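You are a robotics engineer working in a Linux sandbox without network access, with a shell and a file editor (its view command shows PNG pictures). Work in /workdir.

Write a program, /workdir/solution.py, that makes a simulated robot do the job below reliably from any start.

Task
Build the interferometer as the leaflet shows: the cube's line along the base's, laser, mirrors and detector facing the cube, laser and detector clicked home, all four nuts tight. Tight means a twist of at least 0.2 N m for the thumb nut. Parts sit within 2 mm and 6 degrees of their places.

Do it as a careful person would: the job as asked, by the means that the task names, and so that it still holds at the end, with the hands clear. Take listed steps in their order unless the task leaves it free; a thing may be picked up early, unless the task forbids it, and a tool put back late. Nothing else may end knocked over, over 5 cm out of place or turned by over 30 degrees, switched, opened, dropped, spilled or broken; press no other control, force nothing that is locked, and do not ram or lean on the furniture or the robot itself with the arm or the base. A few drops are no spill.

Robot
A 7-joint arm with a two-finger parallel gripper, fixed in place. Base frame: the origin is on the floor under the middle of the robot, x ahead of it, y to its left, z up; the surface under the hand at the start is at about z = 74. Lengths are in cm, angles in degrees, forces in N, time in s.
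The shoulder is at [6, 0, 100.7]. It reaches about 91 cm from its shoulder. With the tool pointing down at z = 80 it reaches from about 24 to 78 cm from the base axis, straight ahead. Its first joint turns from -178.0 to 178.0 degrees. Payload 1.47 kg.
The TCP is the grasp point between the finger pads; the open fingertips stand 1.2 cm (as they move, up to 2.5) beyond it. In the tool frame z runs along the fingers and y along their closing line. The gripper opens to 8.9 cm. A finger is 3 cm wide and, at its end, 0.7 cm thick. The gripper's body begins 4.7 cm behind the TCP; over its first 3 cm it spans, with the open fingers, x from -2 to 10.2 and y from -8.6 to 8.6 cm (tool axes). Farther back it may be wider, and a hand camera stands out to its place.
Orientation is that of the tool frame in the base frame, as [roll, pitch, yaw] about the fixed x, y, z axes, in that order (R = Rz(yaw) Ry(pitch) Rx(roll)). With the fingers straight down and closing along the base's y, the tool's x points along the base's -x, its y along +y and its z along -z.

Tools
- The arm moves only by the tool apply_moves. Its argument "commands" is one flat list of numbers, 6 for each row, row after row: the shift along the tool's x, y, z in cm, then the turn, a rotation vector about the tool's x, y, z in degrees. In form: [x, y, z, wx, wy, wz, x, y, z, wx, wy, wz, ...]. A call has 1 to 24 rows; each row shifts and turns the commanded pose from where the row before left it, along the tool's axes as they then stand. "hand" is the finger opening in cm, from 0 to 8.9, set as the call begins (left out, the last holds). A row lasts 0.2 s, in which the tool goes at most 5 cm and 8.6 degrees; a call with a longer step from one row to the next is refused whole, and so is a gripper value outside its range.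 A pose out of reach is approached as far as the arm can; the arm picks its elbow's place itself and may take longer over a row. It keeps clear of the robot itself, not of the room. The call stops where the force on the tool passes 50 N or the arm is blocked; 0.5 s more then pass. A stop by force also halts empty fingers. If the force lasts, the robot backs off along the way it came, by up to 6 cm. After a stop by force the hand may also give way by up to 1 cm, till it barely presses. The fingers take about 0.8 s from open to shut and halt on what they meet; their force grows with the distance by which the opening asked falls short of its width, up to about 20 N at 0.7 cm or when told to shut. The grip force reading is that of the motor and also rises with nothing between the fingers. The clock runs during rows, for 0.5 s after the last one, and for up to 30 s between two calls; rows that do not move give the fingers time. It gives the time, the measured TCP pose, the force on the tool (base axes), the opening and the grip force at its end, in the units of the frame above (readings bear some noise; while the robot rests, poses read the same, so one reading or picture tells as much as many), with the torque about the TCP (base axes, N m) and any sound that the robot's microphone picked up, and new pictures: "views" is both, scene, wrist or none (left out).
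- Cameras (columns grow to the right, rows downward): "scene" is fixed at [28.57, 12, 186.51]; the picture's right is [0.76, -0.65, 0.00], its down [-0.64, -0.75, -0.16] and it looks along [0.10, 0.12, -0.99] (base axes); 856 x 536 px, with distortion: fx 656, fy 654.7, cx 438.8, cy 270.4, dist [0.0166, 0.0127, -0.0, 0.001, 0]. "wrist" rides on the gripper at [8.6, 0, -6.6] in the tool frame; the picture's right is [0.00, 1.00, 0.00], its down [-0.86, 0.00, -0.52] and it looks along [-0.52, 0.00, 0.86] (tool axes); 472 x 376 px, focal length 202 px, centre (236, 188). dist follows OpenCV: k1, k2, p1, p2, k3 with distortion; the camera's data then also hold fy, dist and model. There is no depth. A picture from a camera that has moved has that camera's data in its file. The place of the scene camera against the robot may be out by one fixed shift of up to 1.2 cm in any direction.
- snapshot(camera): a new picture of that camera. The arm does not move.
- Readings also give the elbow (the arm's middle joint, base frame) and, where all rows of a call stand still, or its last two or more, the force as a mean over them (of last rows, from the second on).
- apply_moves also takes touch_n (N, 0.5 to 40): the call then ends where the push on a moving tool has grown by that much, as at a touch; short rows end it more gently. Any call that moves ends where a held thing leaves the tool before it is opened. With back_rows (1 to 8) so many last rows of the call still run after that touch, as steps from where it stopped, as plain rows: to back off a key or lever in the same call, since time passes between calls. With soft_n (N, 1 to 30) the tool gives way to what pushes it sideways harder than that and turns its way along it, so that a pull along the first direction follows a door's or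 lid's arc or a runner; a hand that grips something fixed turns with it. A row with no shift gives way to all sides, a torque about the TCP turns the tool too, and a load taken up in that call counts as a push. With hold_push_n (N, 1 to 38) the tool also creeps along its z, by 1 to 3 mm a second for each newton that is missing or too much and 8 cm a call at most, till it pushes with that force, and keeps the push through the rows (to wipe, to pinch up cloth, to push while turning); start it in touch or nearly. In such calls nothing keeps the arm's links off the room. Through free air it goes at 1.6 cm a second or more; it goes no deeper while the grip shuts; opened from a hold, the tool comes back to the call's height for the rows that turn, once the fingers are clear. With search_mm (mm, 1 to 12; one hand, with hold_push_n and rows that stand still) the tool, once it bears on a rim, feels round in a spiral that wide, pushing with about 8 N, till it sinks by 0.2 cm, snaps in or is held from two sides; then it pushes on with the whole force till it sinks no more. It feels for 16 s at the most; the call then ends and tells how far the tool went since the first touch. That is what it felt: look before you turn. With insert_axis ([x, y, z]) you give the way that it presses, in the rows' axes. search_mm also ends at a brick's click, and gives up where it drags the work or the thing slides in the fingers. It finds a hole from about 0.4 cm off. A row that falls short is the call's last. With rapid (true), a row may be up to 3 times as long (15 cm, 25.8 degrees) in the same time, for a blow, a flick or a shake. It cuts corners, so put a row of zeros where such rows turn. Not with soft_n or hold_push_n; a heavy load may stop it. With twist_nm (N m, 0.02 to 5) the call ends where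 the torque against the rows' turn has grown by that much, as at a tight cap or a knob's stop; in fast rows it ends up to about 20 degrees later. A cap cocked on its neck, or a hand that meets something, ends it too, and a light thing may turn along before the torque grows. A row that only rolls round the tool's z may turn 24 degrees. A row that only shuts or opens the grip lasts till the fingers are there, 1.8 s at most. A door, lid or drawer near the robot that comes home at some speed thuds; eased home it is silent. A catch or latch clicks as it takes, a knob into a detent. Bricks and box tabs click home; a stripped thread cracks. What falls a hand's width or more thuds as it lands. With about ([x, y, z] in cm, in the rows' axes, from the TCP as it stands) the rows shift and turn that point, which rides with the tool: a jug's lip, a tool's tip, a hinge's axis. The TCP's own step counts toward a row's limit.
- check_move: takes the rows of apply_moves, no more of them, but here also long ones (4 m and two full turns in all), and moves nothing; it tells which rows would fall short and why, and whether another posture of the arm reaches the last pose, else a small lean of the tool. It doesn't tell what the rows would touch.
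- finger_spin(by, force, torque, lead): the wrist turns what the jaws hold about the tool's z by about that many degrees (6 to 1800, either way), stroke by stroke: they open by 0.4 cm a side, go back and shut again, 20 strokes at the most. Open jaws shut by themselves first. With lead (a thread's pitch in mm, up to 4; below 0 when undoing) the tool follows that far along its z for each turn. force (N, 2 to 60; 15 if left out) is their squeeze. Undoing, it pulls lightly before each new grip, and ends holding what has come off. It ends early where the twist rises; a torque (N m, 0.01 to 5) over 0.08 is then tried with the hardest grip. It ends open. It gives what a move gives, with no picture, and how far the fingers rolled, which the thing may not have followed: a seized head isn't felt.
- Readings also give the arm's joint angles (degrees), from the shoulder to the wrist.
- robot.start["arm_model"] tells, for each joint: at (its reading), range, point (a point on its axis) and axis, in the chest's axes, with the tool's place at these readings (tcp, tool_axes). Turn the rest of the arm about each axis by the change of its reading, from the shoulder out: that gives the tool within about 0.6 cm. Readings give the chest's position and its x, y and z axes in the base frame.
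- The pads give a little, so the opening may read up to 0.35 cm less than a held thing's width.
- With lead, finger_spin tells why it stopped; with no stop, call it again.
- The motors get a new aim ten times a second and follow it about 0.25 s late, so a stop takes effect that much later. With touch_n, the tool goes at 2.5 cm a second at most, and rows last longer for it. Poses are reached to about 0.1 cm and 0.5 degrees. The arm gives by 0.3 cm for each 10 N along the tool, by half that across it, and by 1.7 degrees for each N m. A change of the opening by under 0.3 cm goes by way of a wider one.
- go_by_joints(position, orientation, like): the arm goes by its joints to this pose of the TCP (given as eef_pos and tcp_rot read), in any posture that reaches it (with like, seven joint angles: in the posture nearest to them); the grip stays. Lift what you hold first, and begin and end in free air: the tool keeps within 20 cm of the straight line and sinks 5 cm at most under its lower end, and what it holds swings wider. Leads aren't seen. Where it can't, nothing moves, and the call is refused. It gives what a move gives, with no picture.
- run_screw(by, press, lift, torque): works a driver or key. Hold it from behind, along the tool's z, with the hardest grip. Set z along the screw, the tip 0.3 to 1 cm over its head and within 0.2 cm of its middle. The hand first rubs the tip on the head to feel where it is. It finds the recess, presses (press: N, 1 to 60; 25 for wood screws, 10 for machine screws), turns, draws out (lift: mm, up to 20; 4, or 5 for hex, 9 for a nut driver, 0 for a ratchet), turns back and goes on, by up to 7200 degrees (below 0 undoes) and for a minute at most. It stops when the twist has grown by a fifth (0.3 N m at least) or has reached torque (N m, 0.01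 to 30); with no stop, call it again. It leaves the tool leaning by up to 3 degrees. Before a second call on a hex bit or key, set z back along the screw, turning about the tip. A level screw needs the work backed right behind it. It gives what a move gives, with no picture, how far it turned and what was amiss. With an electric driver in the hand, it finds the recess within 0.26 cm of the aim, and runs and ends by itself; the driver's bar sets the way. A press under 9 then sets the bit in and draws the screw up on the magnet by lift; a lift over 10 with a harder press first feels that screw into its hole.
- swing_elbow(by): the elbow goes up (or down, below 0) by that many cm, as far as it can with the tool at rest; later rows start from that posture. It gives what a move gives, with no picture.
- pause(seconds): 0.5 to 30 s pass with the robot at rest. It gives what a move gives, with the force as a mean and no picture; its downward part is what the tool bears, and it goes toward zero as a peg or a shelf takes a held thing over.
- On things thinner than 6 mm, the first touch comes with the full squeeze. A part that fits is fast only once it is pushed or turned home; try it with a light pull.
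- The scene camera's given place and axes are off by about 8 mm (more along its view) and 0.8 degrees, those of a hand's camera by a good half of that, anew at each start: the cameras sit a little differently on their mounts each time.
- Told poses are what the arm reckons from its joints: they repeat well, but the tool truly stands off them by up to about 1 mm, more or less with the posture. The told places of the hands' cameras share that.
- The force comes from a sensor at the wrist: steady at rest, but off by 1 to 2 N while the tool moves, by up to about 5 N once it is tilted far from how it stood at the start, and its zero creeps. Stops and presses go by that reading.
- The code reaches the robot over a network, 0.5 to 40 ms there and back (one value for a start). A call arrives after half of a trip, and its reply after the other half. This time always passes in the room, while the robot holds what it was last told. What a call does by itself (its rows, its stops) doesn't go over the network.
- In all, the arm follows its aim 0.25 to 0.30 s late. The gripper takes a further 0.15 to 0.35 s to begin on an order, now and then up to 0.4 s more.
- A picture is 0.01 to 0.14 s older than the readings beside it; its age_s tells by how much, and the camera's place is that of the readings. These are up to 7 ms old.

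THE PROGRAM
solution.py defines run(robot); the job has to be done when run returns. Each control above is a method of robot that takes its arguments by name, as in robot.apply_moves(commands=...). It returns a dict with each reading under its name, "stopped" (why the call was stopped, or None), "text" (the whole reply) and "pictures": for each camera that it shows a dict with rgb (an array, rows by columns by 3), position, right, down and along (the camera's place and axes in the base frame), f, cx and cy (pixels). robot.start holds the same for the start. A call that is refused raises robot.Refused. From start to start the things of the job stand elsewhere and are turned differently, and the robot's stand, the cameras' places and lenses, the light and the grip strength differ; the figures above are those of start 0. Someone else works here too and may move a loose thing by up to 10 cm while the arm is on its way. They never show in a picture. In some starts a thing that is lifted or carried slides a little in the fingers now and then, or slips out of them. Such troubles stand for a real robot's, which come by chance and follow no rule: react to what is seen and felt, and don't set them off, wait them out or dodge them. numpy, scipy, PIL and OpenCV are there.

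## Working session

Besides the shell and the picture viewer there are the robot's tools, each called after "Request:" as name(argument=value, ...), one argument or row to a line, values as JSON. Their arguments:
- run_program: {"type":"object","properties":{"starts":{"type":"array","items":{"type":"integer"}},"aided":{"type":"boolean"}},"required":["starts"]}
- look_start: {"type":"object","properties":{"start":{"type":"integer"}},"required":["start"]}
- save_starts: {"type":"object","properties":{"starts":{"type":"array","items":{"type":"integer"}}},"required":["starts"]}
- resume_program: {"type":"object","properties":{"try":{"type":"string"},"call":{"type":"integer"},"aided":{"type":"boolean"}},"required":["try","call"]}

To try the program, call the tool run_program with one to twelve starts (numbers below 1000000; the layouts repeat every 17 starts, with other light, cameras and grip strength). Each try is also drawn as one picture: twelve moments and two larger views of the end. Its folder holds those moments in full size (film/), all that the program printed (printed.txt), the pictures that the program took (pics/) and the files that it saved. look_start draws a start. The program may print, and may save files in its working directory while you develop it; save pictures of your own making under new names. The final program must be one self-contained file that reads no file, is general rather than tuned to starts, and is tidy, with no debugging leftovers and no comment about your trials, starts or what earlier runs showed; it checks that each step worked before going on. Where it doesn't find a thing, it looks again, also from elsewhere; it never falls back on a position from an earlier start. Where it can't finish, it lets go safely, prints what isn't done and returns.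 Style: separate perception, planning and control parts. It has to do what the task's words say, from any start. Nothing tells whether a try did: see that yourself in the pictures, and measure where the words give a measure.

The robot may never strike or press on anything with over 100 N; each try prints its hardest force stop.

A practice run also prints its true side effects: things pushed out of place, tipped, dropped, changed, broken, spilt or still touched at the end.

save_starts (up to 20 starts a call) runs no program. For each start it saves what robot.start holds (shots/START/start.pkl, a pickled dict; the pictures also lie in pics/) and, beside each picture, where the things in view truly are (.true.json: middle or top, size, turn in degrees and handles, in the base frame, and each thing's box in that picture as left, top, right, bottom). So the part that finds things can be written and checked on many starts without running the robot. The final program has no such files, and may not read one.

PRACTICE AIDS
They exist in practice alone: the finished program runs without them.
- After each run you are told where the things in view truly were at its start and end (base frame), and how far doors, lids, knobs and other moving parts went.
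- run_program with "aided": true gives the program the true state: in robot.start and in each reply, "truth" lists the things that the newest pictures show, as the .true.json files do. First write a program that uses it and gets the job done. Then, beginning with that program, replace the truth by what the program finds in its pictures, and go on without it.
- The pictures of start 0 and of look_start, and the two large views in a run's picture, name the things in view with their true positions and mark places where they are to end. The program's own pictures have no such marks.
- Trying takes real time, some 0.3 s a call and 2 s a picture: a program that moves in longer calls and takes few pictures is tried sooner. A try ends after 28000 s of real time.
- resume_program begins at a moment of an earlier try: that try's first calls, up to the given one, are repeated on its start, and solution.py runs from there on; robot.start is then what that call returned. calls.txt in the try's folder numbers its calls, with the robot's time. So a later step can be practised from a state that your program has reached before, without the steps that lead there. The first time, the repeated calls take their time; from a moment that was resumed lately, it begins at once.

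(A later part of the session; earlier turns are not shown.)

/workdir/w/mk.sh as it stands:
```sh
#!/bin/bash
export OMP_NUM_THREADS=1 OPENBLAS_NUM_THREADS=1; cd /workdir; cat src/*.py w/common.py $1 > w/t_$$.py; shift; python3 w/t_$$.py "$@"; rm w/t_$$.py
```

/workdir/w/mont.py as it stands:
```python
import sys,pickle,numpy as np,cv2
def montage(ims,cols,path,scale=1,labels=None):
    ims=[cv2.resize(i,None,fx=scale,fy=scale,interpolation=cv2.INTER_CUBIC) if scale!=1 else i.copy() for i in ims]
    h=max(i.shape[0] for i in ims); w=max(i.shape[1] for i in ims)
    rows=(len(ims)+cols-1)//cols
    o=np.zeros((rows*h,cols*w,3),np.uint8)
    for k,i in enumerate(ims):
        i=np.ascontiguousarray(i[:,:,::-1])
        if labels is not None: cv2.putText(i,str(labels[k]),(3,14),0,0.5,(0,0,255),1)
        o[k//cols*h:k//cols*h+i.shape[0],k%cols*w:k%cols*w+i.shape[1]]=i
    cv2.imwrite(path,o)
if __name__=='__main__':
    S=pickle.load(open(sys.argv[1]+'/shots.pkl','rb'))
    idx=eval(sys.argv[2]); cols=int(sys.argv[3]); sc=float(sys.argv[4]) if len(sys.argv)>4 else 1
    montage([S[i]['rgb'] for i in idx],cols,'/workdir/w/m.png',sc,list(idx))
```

```bash
cd /workdir && cat src/40_arm.py src/45_pilot.py
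```

```text
# ======================================================================================
# Control
# ======================================================================================

class Arm:
    """The robot's controls in terms of poses, and its wrist camera."""

    def __init__(self, robot):
        self.robot, self.reply = robot, robot.start
        self.kinematics, self.optics = Kinematics(robot.start), Optics()
        self.aim = self.tool        # the pose that the arm was last told to take
        self.clicks = 0             # how many catches were heard to take
        self.held = None            # the transfer under way

    @property
    def tool(self):
        return Pose(self.reply["eef_pos"], Rotation.from_euler("xyz", self.reply["tcp_rot"], degrees=True).as_matrix())

    @property
    def joints(self):
        return np.array(self.reply["joint angles"], float)

    @property
    def width(self):
        return self.reply["width"]

    @property
    def holding(self):
        """Whether the fingers still have the thing between them."""
        return self.held is not None and self.width > 0.4 * self.held.grasp.width

    def call(self, control, **arguments):
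        """Runs one control and tells why it stopped early, if it did."""
        try:
            self.reply = getattr(self.robot, control)(**arguments)
        except self.robot.Refused as refusal:
            raise Refusal(f"{control} was refused: {refusal}") from None
        self.clicks += any(sound in str(self.reply.get("heard")) for sound in ("snap", "click"))
        return self.reply["stopped"] or ("the pose is out of reach" if "out of reach" in self.reply["text"] else None)

    def glide(self, target, step=2.0, **options):
        """Goes straight to the pose, in rows of at most that step; tells why it stopped early, if it did."""
        while True:
            distance, angle = self.aim.gap(target)
            count = max(1, math.ceil(distance / step - 1e-6), math.ceil(angle / (3 * min(step, 2.5)) - 1e-6))
            spin = Rotation.from_matrix(self.aim.R.T @ target.R).as_rotvec(degrees=True) / count
            shift = (target.p - self.aim.p) @ self.aim.R / count
            rows = [np.r_[Rotation.from_rotvec(-k * spin, degrees=True).apply(shift), spin] for k in range(min(count, 24))]
            begin = self.aim
            self.aim = begin @ Pose(len(rows) * shift, Rotation.from_rotvec(len(rows) * spin, degrees=True).as_matrix())
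            stopped = self.call("apply_moves", commands=np.ravel(rows).tolist(), **options)
            if stopped:
                way = unit(self.aim.p - begin.p)
                self.aim = Pose(begin.p + way * (way @ (self.tool.p - begin.p)), self.aim.R if angle < 1 else self.tool.R)
            if stopped or count <= 24:
                return stopped

    def move(self, target, step=2.0, **options):
        """A straight move that has to arrive."""
        stopped = self.glide(target, step, **options)
        if not stopped and self.tool.gap(target)[0] > 0.25:
            self.aim = self.tool
            stopped = self.glide(target, step, **options)
        if stopped or self.tool.gap(target)[0] > 0.6:
            raise Trouble(f"a move ended early: {stopped or 'it fell short'}")

    def press(self, force, search=0):
        """Pushes straight down; with a search width (mm), feels round for the hole first."""
        options = dict(search_mm=search) if search else {}
        self.call("apply_moves", commands=[0] * 18, hold_push_n=force, insert_axis=(-self.tool.R[2]).tolist(), **options)
        self.aim = self.tool
        self.glide(self.tool.raised(-0.3), 0.1, touch_n=0.5)      # a stop by touch takes the push off again

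    def screw_down(self, torque, lead):
        """Turns what lies between the jaws clockwise for a while; returns the twist that ended it, or 0."""
        stopped = self.call("finger_spin", by=1800, torque=torque, lead=lead) or ""
        self.aim = self.tool
        felt = re.search(r"at about ([0-9.]+) N m", stopped)
        return torque if "rose to the torque" in stopped else float(felt[1]) if felt else 0.0

    def roll_back(self, pose, wrist):
        """Goes to a pose on the tool's own axis, rolling the way that brings the last joint back to that angle."""
        self.move(self.aim @ level((0, 0, 0), (wrist - self.joints[6]) / 2), 2.5)
        self.move(pose, 2.5)

    def swing_to(self, pose, q):
        orientation = Rotation.from_matrix(pose.R).as_euler("xyz", degrees=True)
        stopped = self.call("go_by_joints", position=pose.p.tolist(), orientation=orientation.tolist(), like=q.tolist())
        self.aim = self.tool if stopped else pose
        if stopped or (self.held and not self.holding):
            raise Trouble(f"a swing was broken off: {stopped or 'the fingers are empty'}")

    def swing_along(self, path, end):
        """Follows joint angles to the pose at their end, in swings short enough to keep near a straight line."""
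        poses = [self.kinematics.forward(q)[0] for q in path[:-1]] + [end]
        points, last = np.array([pose.p for pose in poses]), len(path) - 1
        here, there = 0, last
        while here < last:
            arc = points[here:there + 1]
            bulge = np.linalg.norm(np.cross(arc - arc[0], unit(arc[-1] - arc[0])), axis=1).max()
            sag = min(arc[0, 2], arc[-1, 2]) - arc[:, 2].min()
            if bulge < 10 and sag < 3.5 and np.abs(path[there] - path[here])[:6].max() < 50:
                try:
                    self.swing_to(poses[there], path[there])
                    here = there
                except Refusal:
                    if there - here == 1:
                        self.move(poses[there])
                        here = there
            there = last if here == there else (here + there + 1) // 2

    def set_hand(self, opening):
        self.call("apply_moves", commands=[0] * 6, hand=float(np.clip(opening, 0, WIDE_OPEN)))

    def look(self):
        self.call("apply_moves", commands=[0] * 6, views="wrist")
        return View(self.reply["pictures"]["wrist"], self.tool, self.width, self.optics)


class Pilot:
    """Takes the hand about over the bench, and to places to look from."""

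    def __init__(self, arm, planner):
        self.arm, self.planner = arm, planner

    def travel(self, goal, opening=None):
        """Takes the tool, with what it holds, over everything to the pose; empty fingers are set to the opening."""
        arm, held = self.arm, self.arm.held
        load = [CAMERA_POD] + (Thing(held.thing.kind, held.grasp.tool.inv()).solids if held else [])
        width = opening or arm.width
        leaving = Boxes(hand_solids(max(width, arm.width), min(width, arm.width)) + load)
        risen, path, sunk = self.planner.route(arm.tool, arm.joints, goal, leaving, Boxes(hand_solids(width) + load),
                                               held and held.thing)
        if arm.tool.gap(risen)[0] > 0.2:
            arm.move(risen)
        if abs(width - arm.width) > 0.15:
            arm.set_hand(width)
        arm.swing_along(path, sunk)
        if sunk.gap(goal)[0] > 0.05:
            arm.move(goal, 1.5, touch_n=10)

    def back_off(self):
        """Draws the fingers back along their length, slowly at first."""
        start = self.arm.aim
        way = -start.R[:, 2] * Planner.APPROACH
        self.arm.move(start.shifted(way / 2), 0.5)
        self.arm.glide(start.shifted(way))

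    def look_from(self, tools):
        """Pictures from those of the tool's poses that the arm gets to."""
        views = []
        for tool in tools:
            try:
                self.travel(tool, WIDE_OPEN)
                views.append(self.arm.look())
            except Trouble as trouble:
                self.planner.mishaps.append(tool)
                print(f"Skipping a view: {trouble}.")
        if not views:
            raise Trouble("no picture could be taken")
        return views

    def look_down(self, eyes):
        """Pictures from high over everything, with the camera as near these points as the arm reaches."""
        kinematics = self.arm.kinematics
        found = [kinematics.camera_at(eye, hand_down(kinematics.azimuth(eye), -25)) for eye in eyes]
        return self.look_from([tool for tool, _ in found if tool])

    def look_round(self, point, count=3, distance=5.5, first=0):
        """Close pictures of a point from different sides."""
        tools = self.planner.viewpoints(point, count, distance, first)
        if self.arm.tool.gap(tools[-1])[1] < self.arm.tool.gap(tools[0])[1]:
            tools.reverse()
        return self.look_from(tools)


CALIBRATION_VIEWS = [(0, 2, 20, -25), (0, 13, 15, 18), (80, 7, 17, 0), (155, 7, 17, 0),
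                     (90, 0, 19, -30), (-80, 13, 15, 18), (-155, 7, 17, 0), (-90, 0, 19, -30)]


def find_base(arm):
    """Finds the base and, from its dots, the camera's true seat and the bench's height."""
    kinematics = arm.kinematics

    def look(eye, heading, lean):
        tool, q = kinematics.camera_at(eye, hand_down(heading, lean))
        try:
            if tool:
                arm.swing_to(tool, q)
                return arm.look()
        except Trouble as trouble:
            print(f"Skipping a view: {trouble}.")
        return None

    view = View(arm.reply["pictures"]["wrist"], arm.tool, arm.width, arm.optics)
    for azimuth in (20, -20, 60, -60, 0, 40, -40, None):
        likeness, pose = spot_base(view, NOMINAL_TABLE) if view else (0, None)
        if likeness > 0.45:
            views = [look(pose.p + turn(EZ, heading) @ (back, 0, height), heading, lean)
                     for side, back, height, lean in CALIBRATION_VIEWS for heading in [kinematics.azimuth(pose.p) + side]]
            views = [view for view in views if view]
            try:
                world = World(calibrate(views, pose, arm.optics))
                arm.optics.balance = white_balance(views, world.base.pose)
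                track_base(world, views)
                return world
            except Trouble as trouble:
                print(f"Looking further for the base: {trouble}.")
        if azimuth is not None:
            view = look(kinematics.shoulder * (1, 1, 0) + turn(EZ, azimuth) @ (55, 0, NOMINAL_TABLE + 38), azimuth, -25)
    raise Lost("the base was not found")


class Scout:
    """Finds things, and looks whether they sit right."""

    SURVEYS = [[(45, 10), (42, -12), (24, -12), (25, 10), (6, -12), (0, 10), (-12, -12), (-25, 10), (-30, -12),
                (-48, -12), (-45, 10)],
               [(52, -14), (50, 6), (36, 22), (33, -3), (33, -18), (15, -18), (14, 6), (-3, -18), (-14, 6),
                (-21, -18), (-39, -18), (-35, 0), (-36, 22), (-52, 4), (-54, -14)]]

    def __init__(self, pilot, world):
        self.pilot, self.world = pilot, world
        self.surveys = 0

    def survey(self):
        """Looks over the whole bench, from other places than the last time, and maps it anew."""
        world = self.world
        height = 25 - 3 * (self.surveys % 3) * ({WALL, LID} <= {thing.kind for thing in world.things})
        views = self.pilot.look_down([world.base.pose((x, y, height)) for x, y in self.SURVEYS[self.surveys % 2]])
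        if not self.surveys:
            world.outline = bench_outline(views, world)
        self.surveys += 1
        map_bench(world, views)

    def check_base(self, views):
        """Makes sure of where the base stands, with further pictures from above if these do not show it."""
        world = self.world
        if not track_base(world, views):
            views = self.pilot.look_down(world.base.pose([(-9, -9, 27), (0, 2, 27), (9, -9, 27)]))
            if not (track_base(world, views) or find_moved_base(world, views)):
                raise Trouble("the base was not recognised")

    def inspect(self, lead):
        """Looks closely at the place of a lead; returns the thing of that kind which is there, if any."""
        world, kind = self.world, lead.kind
        point = np.r_[lead.pose.p[:2], world.support(lead.pose.p, lead) + 1.3]
        try:
            views = self.pilot.look_round(point, 3, 5.5 if kind in SMALL_KINDS else 14 if kind is WALL else 10)
        except Trouble:
            world.forget(lead)
            raise
        if kind in SMALL_KINDS:
            identify(world, views, point, 6.5, exact=True)
            near = [thing for thing in world.loose(kind) if apart(thing.pose.p, point) < 3]
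            return max(near, key=lambda thing: thing.weight, default=None)
        match = examine_large(lead, views, world)
        debug("large", kind.name, lead.pose.local(match.pose.p), f"q{match.quality:.2f} e{match.edges:.2f} t{match.pose.tilt:.1f}")
        if match.quality < kind.doubt or match.edges < 0.2:
            world.forget(lead)
            return None
        far, lead.pose = apart(match.pose.p, point) > 4, match.pose
        return self.inspect(lead) if far else lead

    def search_round(self, point):
        """A wider look round a place where a thing was lost."""
        point = np.r_[point[:2], self.world.table + 1.3]
        identify(self.world, self.pilot.look_round(point, 3, 14), point, 14)

    def locate(self, kind, seat):
        """A thing of that kind, just seen from close by."""
        world = self.world
        for _ in range(3):
            tried = []
            while len(tried) < 8:
                leads = [lead for lead in world.ranked(kind, (world.base.pose @ seat).p)
                         if all(apart(lead.pose.p, place) > 1.2 for place in tried)]
                if not leads:
                    break
                believed = leads[0] in world.things
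                tried.append(leads[0].pose.p)
                thing = self.inspect(leads[0])
                if thing:
                    return thing
                if believed and kind in SMALL_KINDS:
                    self.search_round(tried[-1])
            print(f"The {kind.name} is not where it was thought to be; looking over the bench again.")
            self.survey()
        raise Lost(f"the {kind.name} was not found")

    def is_seated(self, thing, seat):
        """Looks whether a thing sits in its seat, from more sides before it says no."""
        world, views = self.world, []
        for first in (0, 120):
            views += self.pilot.look_round((world.base.pose @ seat).p, 2, 5.5 if thing.kind in SMALL_KINDS else 12, first)
            self.check_base(views)
            goal = nearest_twin(thing.kind, world.base.pose @ seat, thing.pose)
            if in_seat(thing, goal, views, world):
                thing.pose = goal
                return True
        return False

    def strays(self):
        """Those of the parts built into the sockets that are seen to be no longer there."""
        world = self.world
        views = self.pilot.look_round(world.base.pose.raised(1.4).p, 3, 12)
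        self.check_base(views)
        parts = [thing for thing in world.things if thing.built_in and thing.step < len(SOCKETS)]
        return [part for part in parts if any(Sight(view, world, [part]).shows(part.pose.p) > 0.5 for view in views)
                and not in_seat(part, part.pose, views, world) and not self.is_seated(part, STEPS[part.step][1])]
```

```bash
cd /workdir && cat src/50_build.py src/60_run.py; cat dev/main.py; cat build.sh
```

```text
class Handler:
    """Picks things up, carries them, and sets them down or in."""

    def __init__(self, pilot, world):
        self.pilot, self.arm, self.planner, self.world = pilot, pilot.arm, pilot.planner, world

    def pick(self, transfer):
        """Takes hold of the thing, after a last look that it still lies there."""
        arm, world, thing, grasp = self.arm, self.world, transfer.thing, transfer.grasp
        tool = thing.pose @ grasp.tool
        self.pilot.travel(tool.shifted(-tool.R[:, 2] * self.planner.approach(thing)), grasp.opening)
        if not still_there(thing, arm.look(), world):
            raise Trouble(f"the {thing.kind.name} is no longer where it was")
        if arm.glide(tool, 0.5, touch_n=5):
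            world.bumps += [solid.placed(arm.tool) for solid in fingertip_shadows(grasp.opening)]
            self.pilot.back_off()
            raise Trouble(f"the fingers met something on their way to the {thing.kind.name}")
        arm.set_hand(0)
        debug("closed", arm.width, grasp.width, arm.reply["finger_force"], arm.reply["ft_force"])
        if abs(arm.width + 0.05 - grasp.width) > min(0.35, grasp.width / 2):
            arm.set_hand(max(grasp.opening, arm.width + 0.5))
            self.pilot.back_off()
            raise Trouble(f"the fingers did not close on the {thing.kind.name} as they should")
        world.bumps, arm.held, thing.step = [], transfer, None
        transfer.seen = find_in_hand(thing, grasp.tool.inv(), arm.look(), world)[0]

    def lift(self):
        """Lifts the held thing straight off where it lay, gently in case it is caught."""
        held = self.arm.held
        height = HOVER_HEIGHTS[held.thing.kind] if self.world.on_base(held.origin.p) else Planner.LIFT
        self.arm.move(self.arm.aim.raised(height), 0.5, touch_n=7)

    def check_hold(self):
        if not self.arm.holding:
            raise Trouble(f"the {self.arm.held.thing.kind.name} has slipped out")

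    def check_grip(self):
        """Makes sure of how the thing sits in the fingers, and returns the picture of it."""
        held, view = self.arm.held, self.arm.look()
        kind = held.thing.kind
        self.check_hold()
        seen, edges = follow_in_hand(held.thing, held.seen, view, self.world)
        distance, angle = seen.gap(held.seen)
        askew = kind in SMALL_KINDS and (distance > 0.65 or angle > 13 or seen_shift(kind, held.seen, seen) > 0.35)
        debug("shift", f"{seen_shift(kind, held.seen, seen):.2f} d{distance:.2f} a{angle:.1f} e{edges:.2f}")
        if kind not in SMALL_KINDS:
            held.grasp, held.seen = replace(held.grasp, tool=seen.inv()), seen
        elif askew:
            held.slip(seen @ held.seen.inv())
        elif (sunk := sunk_in_hand(held.thing, held.seen, view, self.world)) > 0.17:
            debug("sunk", sunk)
            held.slip(Pose(-sunk * view.tool.R[2]))
        if askew or edges < 0.2:
            raise Trouble(f"the {kind.name} has slid in the fingers")
        held.thing.pose = view.tool @ held.grasp.tool.inv()
        return view

    def let_go(self):
        """Opens a little and draws the fingers back."""
        arm, held = self.arm, self.arm.held
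        held.thing.pose, arm.held = arm.tool @ held.grasp.tool.inv(), None
        arm.set_hand(held.grasp.width + 0.7)
        arm.aim = arm.tool
        self.pilot.back_off()

    def put_down(self):
        """Carries the held thing to its goal on the bench and sets it down there, by touch."""
        arm, held = self.arm, self.arm.held
        self.pilot.travel(held.goal.raised(3) @ held.grasp.tool)
        if not arm.glide(held.goal.raised(1.1) @ held.grasp.tool, 0.4, touch_n=3):
            arm.glide(held.goal.raised(-1) @ held.grasp.tool, 0.1, touch_n=3)
        early = (arm.tool @ held.grasp.tool.inv()).p[2] - held.goal.p[2]
        debug("put down", (arm.tool @ held.grasp.tool.inv()).p - held.goal.p, arm.reply["ft_force"], bool(arm.reply["stopped"]))
        self.check_hold()
        if early > 0.7 and len(self.world.taken) < 3:
            self.world.taken.append(held.goal.p)
            raise Trouble(f"something is in the way where the {held.thing.kind.name} was to be set down")
        self.let_go()
        held.thing.pose = held.goal

    def aim(self, seat, height):
        """Holds the thing that high over its seat, by what the camera shows; returns the tool's pose when it is home."""
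        arm, held, world = self.arm, self.arm.held, self.world

        def home():
            return nearest_twin(held.thing.kind, world.base.pose @ seat, held.goal) @ held.grasp.tool

        arm.move(home().raised(height), 0.8, touch_n=8)
        if not track_base(world, [self.check_grip()]):
            raise Trouble("the base is not where it was")
        arm.move(home().raised(height), 0.8, touch_n=8)
        return home()

    def lower_home(self, home):
        """Goes down by touch, feeling for the way in where the thing catches; returns how high it stays."""
        arm = self.arm
        for tries in range(3):
            if tries:
                arm.press(8, 3)
                debug("searched", arm.tool.p - home.p)
            if not tries or arm.tool.p[2] - home.p[2] > 0.1:
                arm.glide(arm.aim.raised(home.p[2] - arm.aim.p[2] - 0.5), 0.1, touch_n=4)
            debug("lowered", arm.tool.p - home.p, arm.reply["ft_force"])
            self.check_hold()
            if arm.tool.p[2] - home.p[2] < 0.2:
                break
        return arm.tool.p[2] - home.p[2]

    def click_home(self, clicks):
        """Pushes till the catch is heard to take; failing that, tries it with a light pull."""
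        arm = self.arm
        for force in (10, 16, 24):
            if arm.clicks == clicks:
                arm.press(force)
        if arm.clicks == clicks and not arm.glide(arm.tool.raised(0.4), 0.1, touch_n=2.5):
            raise Trouble(f"the {arm.held.thing.kind.name} did not click home")

    def tighten(self, home):
        """Sets the held nut on its thread and runs it down till it is tight."""
        arm = self.arm
        arm.glide(home.raised(-0.25), 0.1, touch_n=3)
        debug("nut lowered", arm.tool.p - home.p)
        for _ in range(2):
            if arm.tool.p[2] - home.p[2] > ENTRY_HEIGHTS[NUT] - 0.2:
                arm.press(5, 3)
                debug("nut searched", arm.tool.p - home.p)
        self.check_hold()
        if arm.tool.p[2] - home.p[2] > ENTRY_HEIGHTS[NUT] - 0.15:
            raise Trouble("the nut did not go onto its stud")
        wrist, twists = arm.joints[6], []
        for _ in range(8):
            twists.append(arm.screw_down(NUT_TORQUE, NUT_PITCH))
            debug("spun", arm.tool.p - home.p, twists[-1], arm.reply["joint angles"])
            if twists[-1] >= 1.2 * TIGHT or sum(twist >= TIGHT for twist in twists) == 3:
                return
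            if arm.reply["stopped"] or arm.tool.p[2] < home.p[2] or apart(arm.tool.p, home.p) > 0.12:
                arm.set_hand(arm.held.grasp.width + 1.2)
                arm.roll_back(home.raised(max(arm.tool.p[2] - home.p[2], 0)), wrist)
        raise Trouble("the nut did not come tight")

    def insert(self, seat):
        """Brings the held thing home in its seat."""
        held, clicks = self.arm.held, self.arm.clicks
        kind, home = held.thing.kind, held.goal @ held.grasp.tool
        if not held.in_place:
            self.lift()
            self.pilot.travel(home.raised(HOVER_HEIGHTS[kind]))
            self.aim(seat, HOVER_HEIGHTS[kind])
            home = self.aim(seat, ENTRY_HEIGHTS[kind] + 0.5)
        if kind is NUT:
            self.tighten(home)
        elif self.lower_home(home) > (0.2 if ENTRY_HEIGHTS[kind] == RIM else 0.9):     # the others cannot topple
            raise Trouble(f"the {kind.name} did not go into its place")
        if kind in (LASER, DETECTOR):
            self.click_home(clicks)

    def note_fall(self):
        """Notes that the thing has left the fingers about here, and raises the hand off whatever lies below."""
        arm, world, thing = self.arm, self.world, self.arm.held.thing
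        p, arm.held = thing.pose.p, None
        if thing.kind in SMALL_KINDS:
            thing.pose = level(np.r_[p[:2], world.support(p) + thing.kind.rest_height(np.eye(3))], thing.pose.yaw)
            thing.weight = np.inf
        else:
            world.forget(thing)
            world.taken.append(p)
        arm.glide(arm.tool.raised(max(world.table + (13 if thing.kind in SMALL_KINDS else 18) - arm.tool.p[2], 1)), 1.0)

    def set_aside(self):
        """After a mishap: puts what is still held on the bench, or notes where it fell."""
        arm, held = self.arm, self.arm.held
        arm.set_hand(0)
        arm.aim, thing = arm.tool, held.thing
        thing.pose = arm.tool @ held.grasp.tool.inv()
        if not arm.holding:
            return self.note_fall()
        low = self.world.table + 7 - min(solid.corners[:, 2].min() for solid in thing.solids)
        stopped = low > 0 and arm.glide(arm.tool.raised(low), 0.3, touch_n=7)
        if stopped and "reach" not in stopped:
            if arm.holding:
                arm.glide(arm.tool.raised(-3), 0.1, touch_n=3)
                self.let_go()
            raise Trouble(f"the {thing.kind.name} could not be lifted")
        held.goal, held.final = self.planner.parking(held), False
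        return self.put_down()


class Builder:
    """Carries out the leaflet's steps."""

    ATTEMPTS = 16       # for each step

    def __init__(self, arm, world):
        self.arm, self.world, self.planner = arm, world, Planner(arm.kinematics, world)
        pilot = Pilot(arm, self.planner)
        self.scout, self.handler = Scout(pilot, world), Handler(pilot, world)
        self.unchecked = None       # a thing that was put in its seat but not yet looked at there
        self.shaken = False         # whether there was a mishap since the built-in parts were last looked over

    def recover(self):
        """Frees the hand after a mishap, and looks where things have got to."""
        mishap = self.arm.held is not None
        if mishap:
            self.shaken = True
            self.handler.set_aside()
        if self.world.taken:
            self.scout.survey()
        if mishap:
            self.scout.check_base(self.scout.pilot.look_round(self.world.base.pose.p, 1, 14))

    def look_over(self):
        """Makes sure that what was built in is still in its place; the steps of any strays are open again."""
        strays, self.shaken = self.scout.strays(), False
        for thing in strays:
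            thing.step = None
        if strays:
            raise Trouble(f"out of place: {', '.join(thing.kind.name for thing in strays)}")

    def carry_out(self, transfer, seat):
        """One pick and place; where it fails with the thing in hand or untouched, the planner is told."""
        arm, handler = self.arm, self.handler
        debug("plan", transfer.thing.kind.name, transfer.final, f"lean {180 - (transfer.thing.pose @ transfer.grasp.tool).tilt:.0f}",
              f"t{transfer.origin.tilt:.0f} w{transfer.grasp.width:.1f}/{transfer.grasp.opening:.1f} m{transfer.grasp.merit:.2f}", transfer.grasp.tool.p)
        try:
            handler.pick(transfer)
            if transfer.final:
                handler.insert(seat)
                self.unchecked = transfer.thing
                handler.let_go()
            else:
                handler.lift()
                handler.put_down()
        except Trouble:
            if arm.holding or not arm.held:
                self.planner.mishaps.append((transfer.goal if arm.held else transfer.origin) @ transfer.grasp.tool)
            raise

    def attempt(self, step):
        """Brings the thing for one of the leaflet's steps nearer its seat; once it is seen there, the step is done."""
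        kind, seat = STEPS[step]
        if not self.unchecked:
            transfer = self.planner.next_transfer(self.scout.locate(kind, seat), seat)
            if transfer.final and (kind in (WALL, LID) or self.shaken and kind is not NUT):
                self.look_over()
            self.carry_out(transfer, seat)
        if self.unchecked:
            thing, seated = self.unchecked, self.scout.is_seated(self.unchecked, seat)
            self.unchecked = None
            if not seated:
                raise Trouble(f"the {kind.name} does not sit right")
            thing.step, self.planner.mishaps = step, []

    def build(self):
        while self.scout.surveys < 2 and not {WALL, LID, LEAFLET} <= {thing.kind for thing in self.world.things}:
            self.scout.survey()
        attempts = [0] * len(STEPS)
        while self.world.open_steps:
            step = self.world.open_steps[0]
            attempts[step] += 1
            if attempts[step] > self.ATTEMPTS:
                raise Lost(f"the {STEPS[step][0].name} could not be built in")
            try:
                self.recover()
                self.attempt(step)
            except Trouble as trouble:
                print(f"Trying again: {trouble}.")

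    def stand_clear(self):
        """Sets down what is still held and raises the hand well over the bench."""
        arm = self.arm
        for _ in range(4):
            try:
                if arm.held:
                    self.handler.set_aside()
                arm.glide(self.planner.above(arm.tool, 26, arm.joints, None)[0] or arm.tool.raised(5))
                return
            except Trouble as trouble:
                print(f"While standing clear: {trouble}.")


def run(robot):
    arm, builder = Arm(robot), None
    try:
        builder = Builder(arm, find_base(arm))
        builder.build()
        print("The interferometer is built.")
    except (Lost, Trouble) as reason:
        left = builder.world.open_steps if builder else range(len(STEPS))
        print(f"Stopped: {reason}. Not built in: {', '.join(STEPS[step][0].name for step in left)}.")
    finally:
        if builder:
            builder.stand_clear()

# ---- development harness
import pickle, time, traceback, sys, base64, os
np.set_printoptions(precision=2, suppress=True, linewidth=200)
KINDS={k.name:k for k in (*SMALL_KINDS,WALL,LID,BOARD,TRAY,LEAFLET,BASE)}
SEEN=[]; LOG=[]; CALLS=[0]; STATES={}; B=[None]; T0=time.time()
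TRACE=open('trace.txt','w')
def debug(*a):
    print('   #',*a,file=TRACE)
    if str(a[0]).startswith(('==== end','!')): _print(f'[{CALLS[0]}]',*a)
_print=print
def print(*a,**k):
    if 'file' not in k:
        _print('   # PRINT',*a,file=TRACE); SEEN.append(a[0])
        if a[0].endswith('dropped.') or SEEN.count(a[0])>2 or len(SEEN)>14 and not a[0].startswith(('LOST','Stop')): return
        a=(f'[{CALLS[0]} s{B[0] and DONE(B[0])}]',str(a[0]).replace('Trying again: ','')[:70])+a[1:]
    _print(*a,**k)
DONE=lambda b:(b.world.open_steps+[20])[0]
def pack(b):
    w=b.world; h=b.arm.held; t=lambda x:(x.kind.name,x.pose.p,x.pose.R,x.built_in,x.weight)
    return dict(things=[t(x) for x in w.things],leads=[t(x) for x in w.leads],outline=w.outline,table=w.table,corr=(b.arm.optics.correction.p,b.arm.optics.correction.R),bal=b.arm.optics.balance,
      done=DONE(b),surveys=b.scout.surveys,held=h and (w.things.index(h.thing) if h.thing in w.things else None,h.grasp.tool.p,h.grasp.tool.R,h.grasp.width))
def unpack_world(d):
    t=lambda x:Thing(KINDS[x[0]],Pose(x[1],x[2]),0 if x[3] else None,x[4]); th=[t(x) for x in d['things']]
    w=World(th[0].pose); w.things=th; w.base=th[0]; w.leads=[t(x) for x in d['leads']]; w.outline=d['outline']; w.table=d['table']
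    w.base.pose=level(w.base.pose.p,w.base.pose.yaw)
    for x in th:
        if x.built_in:
            x.step=min((n for n,(k,s) in enumerate(STEPS) if k is x.kind),key=lambda n:apart(w.base.pose(STEPS[n][1].p),x.pose.p)); g=w.base.pose@STEPS[x.step][1]; x.pose=min(twins(x.kind,g),key=lambda t:t.gap(x.pose)[1])
    return w
def run(robot):
    if RESUME:
        d=pickle.loads(base64.b64decode(RESUME)); robot.start.setdefault('arm_model',d['arm_model']); robot.start.setdefault('chest position',d['chest']); CALLS[0]=d['call']
    arm=Arm(robot); extra=dict(arm_model=robot.start['arm_model'],chest=robot.start['chest position'])
    call0,look0,inst0=Arm.call,Arm.look,Builder.attempt
    def call(s,c,**k):
        r=call0(s,c,**k); CALLS[0]+=1; f=sys._getframe(1); names=[]
        while f and len(names)<3 and f.f_code.co_name!='inst': names.append(f.f_code.co_name); f=f.f_back
        q=s.reply; e=s.aim.inv()@s.tool; kk={a:x for a,x in k.items() if a not in('commands','position','orientation','like')}
        extra_text=' | '.join(l for l in q['text'].split('\n') if not l.startswith(('t:','eef_pos','tcp_rot','ft_force','wrist_t','width','finger_f','joint','elbow','chest','mean force','pic','wrist')) and l.strip())
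        print(CALLS[0],round(q['t']),'<'.join(names),kk or '',len(k.get('commands',()))//6,q['eef_pos'],'e',(s.tool.p-s.aim.p).round(2).tolist(),Rotation.from_matrix(e.R).as_rotvec(degrees=True).round(1).tolist(),'F',q.get('mean force',q['ft_force']),q['wrist_torque'],'w',q['width'],'J4',round(q['joint angles'][3]),extra_text[:400],file=TRACE); return r
    def look(s):
        v=look0(s); f=sys._getframe(1); pic={k:x for k,x in s.reply['pictures']['wrist'].items() if k!='rgb'}
        LOG.append(dict(call=CALLS[0],tag=f.f_code.co_name+'<'+f.f_back.f_code.co_name+'<'+f.f_back.f_back.f_code.co_name,pic=pic,png=cv2.imencode('.png',v.rgb)[1],tool=(v.tool.p,v.tool.R),width=v.width,state=B[0] and pack(B[0]))); return v
    def inst(s,step):
        STATES.setdefault(step,dict(pack(s),call=CALLS[0],**extra)); debug('==== step',step,STEPS[step][0].name,'t',round(s.arm.reply['t']),'real',round(time.time()-T0))
        if step>=STOP: raise Lost('stop')
        return inst0(s,step)
    Arm.call,Arm.look,Builder.attempt=call,look,inst
    if RESUME:
        b=B[0]=Builder(arm,unpack_world(d)); arm.optics.correction=Pose(*d['corr']); arm.optics.balance=d['bal']; b.scout.surveys=d['surveys']
    else: b=B[0]=Builder(arm,find_base(arm))
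    try: EXPERIMENT(b) if EXPERIMENT else b.build()
    except Lost as e: print('LOST',e)
    except Exception: print(traceback.format_exc()[-300:]); print(traceback.format_exc(),file=TRACE)
    try: b.stand_clear()
    except Exception: print(traceback.format_exc()[-300:])
    debug('==== end done',DONE(b),'t',round(b.arm.reply['t']),'real',round(time.time()-T0))
    pickle.dump(dict(log=LOG,states=STATES),open('log.pkl','wb')); TRACE.close()
#!/bin/bash
# ./build.sh STOP [run_dir step] [experiment.py] : development build
cd /workdir; cat src/*.py dev/main.py > solution.py
echo "STOP=${1:-99}; RESUME=None; EXPERIMENT=None" >> solution.py
if [ -n "$2" ] && [ "$2" != - ]; then python3 -c "
import pickle,base64,sys
d=pickle.load(open('$2/log.pkl','rb'))['states'][$3]; print('resume at call',d['call'],file=sys.stderr); print('RESUME=',base64.b64encode(pickle.dumps(d)))" >> solution.py; fi
[ -n "$4" ] && cat $4 >> solution.py
python3 -m py_compile solution.py
```

```bash
cd /workdir && cat w/common.py; ls runs/020_start127 runs/020_start127/pics; cat runs/020_start127/trace.txt | cut -c1-220; cat runs/020_start127/printed.txt | tail -20
```

```text
import pickle,time,sys
sys.path.insert(0,'/workdir/w')
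from mont import montage
np.set_printoptions(precision=2,suppress=True,linewidth=170)
def load(s):
    d=pickle.load(open(f'/workdir/data/s{s}.pkl','rb')); o=Optics(Pose(*d['corr'])); V={}
    for l in d['log']: V.setdefault(l['tag'],[]).append(View(l['pic'],Pose(*l['tool']),l['width'],o))
    return V,Pose(*d['base']),o,d
TRUTH=pickle.load(open('/workdir/data/truth.pkl','rb'))
NAMES={'beam splitter cube':CUBE,'aperture slide':APERTURE,'lens slide':LENS,'mirror mount':MIRROR,'wave plate slide':WAVE_PLATE,'filter slide':FILTER,'drying cartridge':CARTRIDGE,'housing wall':WALL,'clear lid':LID,'corner sleeve':SLEEVE,'laser module':LASER,'detector module':DETECTOR,'thumb nut':NUT}
def truth_pose(e):
    k=NAMES[e['name']]; c=np.array(e['centre'],float)-[0,0,0.05]; y=e['yaw'] or 0
    if k is MIRROR: P=level(c,y+180); P.p+=0.2*P.R[:,0]
    elif k is DETECTOR: P=level(c,y+90); P.p-=0.1*P.R[:,0]
    elif k is LID: P=level(c,y); P.p[2]=e['foot_top_z'][0]+0.2
    else: P=level(c,y)
    return k,P
def mosaic(views,b,x0,x1,y0,y1,z,cell):
    x,y=np.meshgrid(np.arange(x0,x1,cell),np.arange(y1,y0,-cell)); g=b(np.dstack([x,y,np.full(x.shape,z)]))
    tot=np.zeros(x.shape+(3,)); w=np.zeros(x.shape)+1e-12
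    for v in views:
        k=v.sample((v.hand_depth>99).astype(np.float32),g)*(np.sum((g-v.camera.p)**2,2)/600)**-8
        tot+=k[...,None]*v.sample(v.tone,g); w+=k
    return np.clip(tot/w[...,None],0,255).astype(np.uint8)
KINDS={k.name:k for k in (CUBE,MIRROR,DETECTOR,LASER,CARTRIDGE,LENS,APERTURE,FILTER,WAVE_PLATE,SLEEVE,NUT,WALL,LID,BOARD,TRAY,LEAFLET)}
def load_world(s):
    V,b,o,d=load(s); o.balance=white_balance(V['base'],b); W=World(b); W.outline,th=pickle.load(open(f'/workdir/data/big{s}.pkl','rb'))
    W.things+=[Thing(KINDS[n],Pose(p,R)) for n,p,R in th]
    return V,W
def draw(im,v,shape,P,col=(0,255,0),sc=1,off=(0,0)):
    e=shape.edges@P.R.T; pts=e[:,0]+P.p; f=np.einsum('nkj,nj->nk',e[:,2:],unit(v.camera.p-pts))
    ok=np.where(shape.smooth,f[:,0]*f[:,1]<0,f.max(1)>0.05)
    for u,w in (v.project(pts[ok])-off+0.5)*sc-0.5:
        if 0<=u<im.shape[1]-1 and 0<=w<im.shape[0]-1: im[int(w+.5),int(u+.5)]=col
def crop(v,p,r,size=160,things=()):
    c=v.project(p); rad=r*v.f/v.camera.local(p)[2]; sc=size/(2*rad); off=c-rad
    M=np.array([[sc,0,(0.5-off[0])*sc-0.5],[0,sc,(0.5-off[1])*sc-0.5]])
    im=np.clip(cv2.warpAffine(v.tone,M,(size,size),flags=cv2.INTER_CUBIC),0,255).astype(np.uint8)
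    for sh,P,col in things: draw(im,v,sh,P,col,sc,off)
    return im
def fit_params(make,x0,inst,slack=None,reaches=(3,2,1.5,1.2,1.2),faint=7):
    """make(x)->Shape; inst=[[pose,[(view,depth)]]]. Gauss-Newton on the edge offsets, poses eliminated."""
    x=np.array(x0,float)+0.00137; n=len(x)
    for reach in reaches:
        sh=make(x); D=[]
        for k in range(n):
            for eps in (1e-4,-1e-4):
                s2=make(x+eps*np.eye(n)[k])
                if len(s2.edges)==len(sh.edges): D.append((s2.edges[:,0]-sh.edges[:,0])/eps); break
        D=np.array(D); from scipy.spatial import cKDTree; tree=cKDTree(sh.edges[:,0]); H=np.eye(n)*4; g=np.zeros(n); res=[]
        for it in inst:
            if slack is not None: it[0]=fit_edges(sh,it[0],it[1],slack,reaches=(reach,),faint=faint)[0]
            P=it[0]; J=[];O=[];Wt=[]
            for v,dep in it[1]:
                pts,ac,of,st=match_edges(v,sh,P,reach,dep)
                if not len(pts): continue
                idx=tree.query(P.local(pts))[1]; c=v.camera; lo=c.local(pts)
                sl=np.c_[ac,-(ac*lo[:,:2]).sum(1)/lo[:,2]]*v.f/lo[:,2:]@c.R.T
                J.append(np.c_[np.einsum('knj,nj->nk',D[:,idx]@P.R.T,sl),sl,np.cross(pts-P.p,sl)]); O.append(of); Wt.append(np.clip((st/faint-0.5)/1.5,0,1)/(1+(of/(0.4*reach))**2))
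            if not J: continue
            J=np.vstack(J);O=np.concatenate(O);Wt=np.concatenate(Wt); A=J.T*Wt@J; bb=J.T*Wt@O; res.append(O[Wt>0.2])
            if slack is None: H+=A[:n,:n]; g+=bb[:n]
            else:
                Ci=np.linalg.inv(A[n:,n:]+np.diag(1/np.r_[slack[:3],np.radians(slack[3:])]**2)); H+=A[:n,:n]-A[:n,n:]@Ci@A[n:,:n]; g+=bb[:n]-A[:n,n:]@Ci@bb[n:]
        x+=np.linalg.solve(H,g)
    r=np.concatenate(res); print('  x',x.round(3).tolist(),'n',len(r),'mad %.2f'%np.median(abs(r))); return x
def hd(views): return [(v,v.hand_depth) for v in views]
def load_close(s):
    L=pickle.load(open(f'/workdir/runs/005_start{s}/shots.pkl','rb')); o=Optics(); G=[]
    for p in L:
        v=View(p,Pose(p['tcp'],p['R']),p['width'],o)
        if not G or G[-1][0]!=p['tag'] or (len(G[-1][1])==4 and p['tag']!='base'): G.append((p['tag'],[]))
        G[-1][1].append(v)
    V,W=load_world(s); b=calibrate(G[0][1],W.base.pose,o); o.balance=white_balance(G[0][1],b); W.move_base(b)
    return G[1:],W
def truth_world(s):
    V,W=load_world(s); views=V['survey']+V['close']+V['base'][:2]
    try: W.things+=[Thing(KINDS[n],Pose(p,R)) for n,p,R in pickle.load(open(f'data/things{s}.pkl','rb'))]
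    except FileNotFoundError:
        S=[Sight(v,W) for v in views]; n=len(W.things)
        for e in TRUTH[s]:
            k,P=truth_pose(e)
            if k is WALL: continue
            if e['tilt']>3:
                M=examine(k,P.p,best_sights(S,P.p,3),W); P=min(M,key=lambda m:abs(m.pose.tilt-e['tilt'])//15).pose
                P.p[2]=e['foot_top_z'][0]-0.06+k.rest_height(P.R)
            W.things.append(Thing(k,P))
        for nm,p,R in pickle.load(open(f'data/small{s}.pkl','rb')):
            if nm=='nut' and all(np.linalg.norm(t.pose.p-p)>1.5 for t in W.things): W.things.append(Thing(NUT,level([p[0],p[1],W.support(p)+0.7])))
        pickle.dump([(t.kind.name,t.pose.p,t.pose.R) for t in W.things[n:]],open(f'data/things{s}.pkl','wb'))
    return W
VERBOSE=[False]
def debug(*a):
    if VERBOSE[0]: print(*a)
# usage: from w/mk.sh scripts: L=load_log(dir) ; v=view_of(entry)
def load_log(d):
    return pickle.load(open(f'/workdir/runs/{d}/log.pkl','rb'))['log']
def world_of(e):
    d=e['state']; K=dict(KINDS,base=BASE); t=lambda x:Thing(K[x[0]],Pose(x[1],x[2]),0 if x[3] else None,x[4]); th=[t(x) for x in d['things']]
    for x in th:
        if x.built_in: x.step=min((n for n,(k,s) in enumerate(STEPS) if k is x.kind),key=lambda n:apart(th[0].pose(STEPS[n][1].p),x.pose.p))
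    w=World(th[0].pose); w.things=th; w.base=th[0]; w.leads=[t(x) for x in d['leads']]; w.outline=d['outline']; w.table=d['table']; return w
def view_of(e,st=None):
    d=st or e['state']; o=Optics(Pose(*d['corr']),d['bal']) if d else Optics()
    v=View(dict(e['pic'],rgb=cv2.imdecode(e['png'],1)),Pose(*e['tool']),e['width'],o); v.call=e['call']; v.tag=e['tag']; return v
def sheet(ims,cols,path='/workdir/w/m.png'):
    h,w=ims[0].shape[:2]; out=np.zeros((-(-len(ims)//cols)*h,cols*w,3),np.uint8)
    for k,im in enumerate(ims): out[k//cols*h:k//cols*h+h,k%cols*w:k%cols*w+w]=im
    cv2.imwrite(path,out[...,::-1])
def label(im,t):
    im=np.ascontiguousarray(im); cv2.putText(im,str(t),(2,11),cv2.FONT_HERSHEY_SIMPLEX,0.4,(255,255,0),1); return im
def kin_of(run):
    d=pickle.load(open(f'/workdir/runs/{run}/log.pkl','rb'))['states'][0]
    return Kinematics({'arm_model':d['arm_model'],'chest position':d['chest']})
runs/020_start127:
calls.txt
film
film.png
pics
printed.txt
solution.py
trace.txt

runs/020_start127/pics:
000_scene.json
000_scene.png
000_wrist.json
000_wrist.png
002_wrist.json
002_wrist.png
005_wrist.json
005_wrist.png
008_wrist.json
008_wrist.png
011_wrist.json
011_wrist.png
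013_wrist.json
013_wrist.png
016_wrist.json
016_wrist.png
019_wrist.json
019_wrist.png
1 5 swing_to<look<find_base  0 [53.03, 17.06, 102.33] e [7.0, -9.92, 1.88] [-34.9, 6.4, 156.1] F [0.1, 0.1, 0.2] [-0.02, 0.03, -0.01] w 8.89 J4 130 
2 6 look<look<look {'views': 'wrist'} 1 [53.02, 17.08, 102.32] e [0.05, -0.02, -0.06] [0.1, 0.1, -0.3] F [0.08, -0.17, -0.05] [0.04, 0.02, 0.02] w 8.89 J4 130 
3 8 swing_to<look<find_base  0 [52.94, -17.21, 102.36] e [-0.03, -34.31, -0.02] [-16.5, 0.2, 36.3] F [0.7, -0.1, 0.3] [0.02, 0.11, -0.02] w 8.89 J4 130 
4 9 look<look<look {'views': 'wrist'} 1 [53.01, -17.13, 102.35] e [0.04, -0.03, -0.03] [-0.1, -0.2, -0.1] F [0.34, -0.1, 0.13] [0.01, 0.04, 0.0] w 8.89 J4 130 
5 13 swing_to<look<find_base  0 [31.04, 43.25, 102.45] e [-21.93, 60.35, 0.07] [33.9, -0.1, -72.6] F [0.5, -0.3, 0.1] [0.04, 0.06, 0.03] w 8.89 J4 130 
6 14 look<look<look {'views': 'wrist'} 1 [30.96, 43.32, 102.44] e [-0.03, 0.02, 0.06] [0.0, -0.1, -0.1] F [0.54, -0.26, 0.26] [0.04, 0.07, 0.04] w 8.89 J4 130 
7 18 swing_to<look<find_base  0 [30.94, -43.3, 102.38] e [-0.05, -86.6, -0.0] [-50.9, 0.0, 108.6] F [0.4, -0.1, 0.1] [0.04, 0.06, -0.01] w 8.89 J4 130 
8 19 look<look<look {'views': 'wrist'} 1 [30.98, -43.27, 102.39] e [-0.01, 0.03, 0.01] [-0.0, 0.2, -0.2] F [0.5, -0.13, 0.06] [0.03, 0.08, -0.01] w 8.89 J4 130 
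9 23 swing_to<look<find_base  0 [55.99, -0.09, 102.37] e [25.0, 43.21, -0.01] [25.2, 0.2, -54.3] F [0.2, -0.5, 0.5] [0.07, 0.06, 0.03] w 8.89 J4 130 
10 24 look<look<look {'views': 'wrist'} 1 [55.98, -0.08, 102.37] e [-0.01, -0.08, -0.01] [-0.2, 0.1, 0.0] F [0.21, -0.36, 0.4] [0.02, 0.06, 0.01] w 8.89 J4 130 
11 27 swing_to<look<find_base  0 [44.26, 32.22, 102.38] e [-11.73, 32.22, -0.0] [16.9, 0.0, -36.3] F [0.4, -0.1, 0.2] [0.01, 0.06, 0.03] w 8.89 J4 130 
12 28 look<look<look {'views': 'wrist'} 1 [44.31, 32.18, 102.39] e [0.02, 0.04, 0.01] [-0.1, 0.0, 0.0] F [0.15, -0.32, 0.2] [0.03, 0.03, 0.02] w 8.89 J4 130 
13 32 swing_to<look<find_base  0 [44.33, -32.05, 102.41] e [0.04, -64.19, 0.03] [-34.0, 0.1, 72.2] F [0.6, 0.0, 0.1] [0.01, 0.09, -0.02] w 8.89 J4 130 
14 33 look<look<look {'views': 'wrist'} 1 [44.27, -32.14, 102.39] e [-0.02, -0.0, 0.01] [-0.0, 0.3, -0.4] F [0.55, -0.09, 0.06] [0.02, 0.13, -0.03] w 8.89 J4 130 
Traceback (most recent call last):
  File "solution.py", line 2549, in run
    else: b=B[0]=Builder(arm,find_base(arm))
                             ~~~~~~~~~^^^^^
  File "solution.py", line 2104, in find_base
    raise Lost("the base was not found")
<run_path>.Lost: the base was not found
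```

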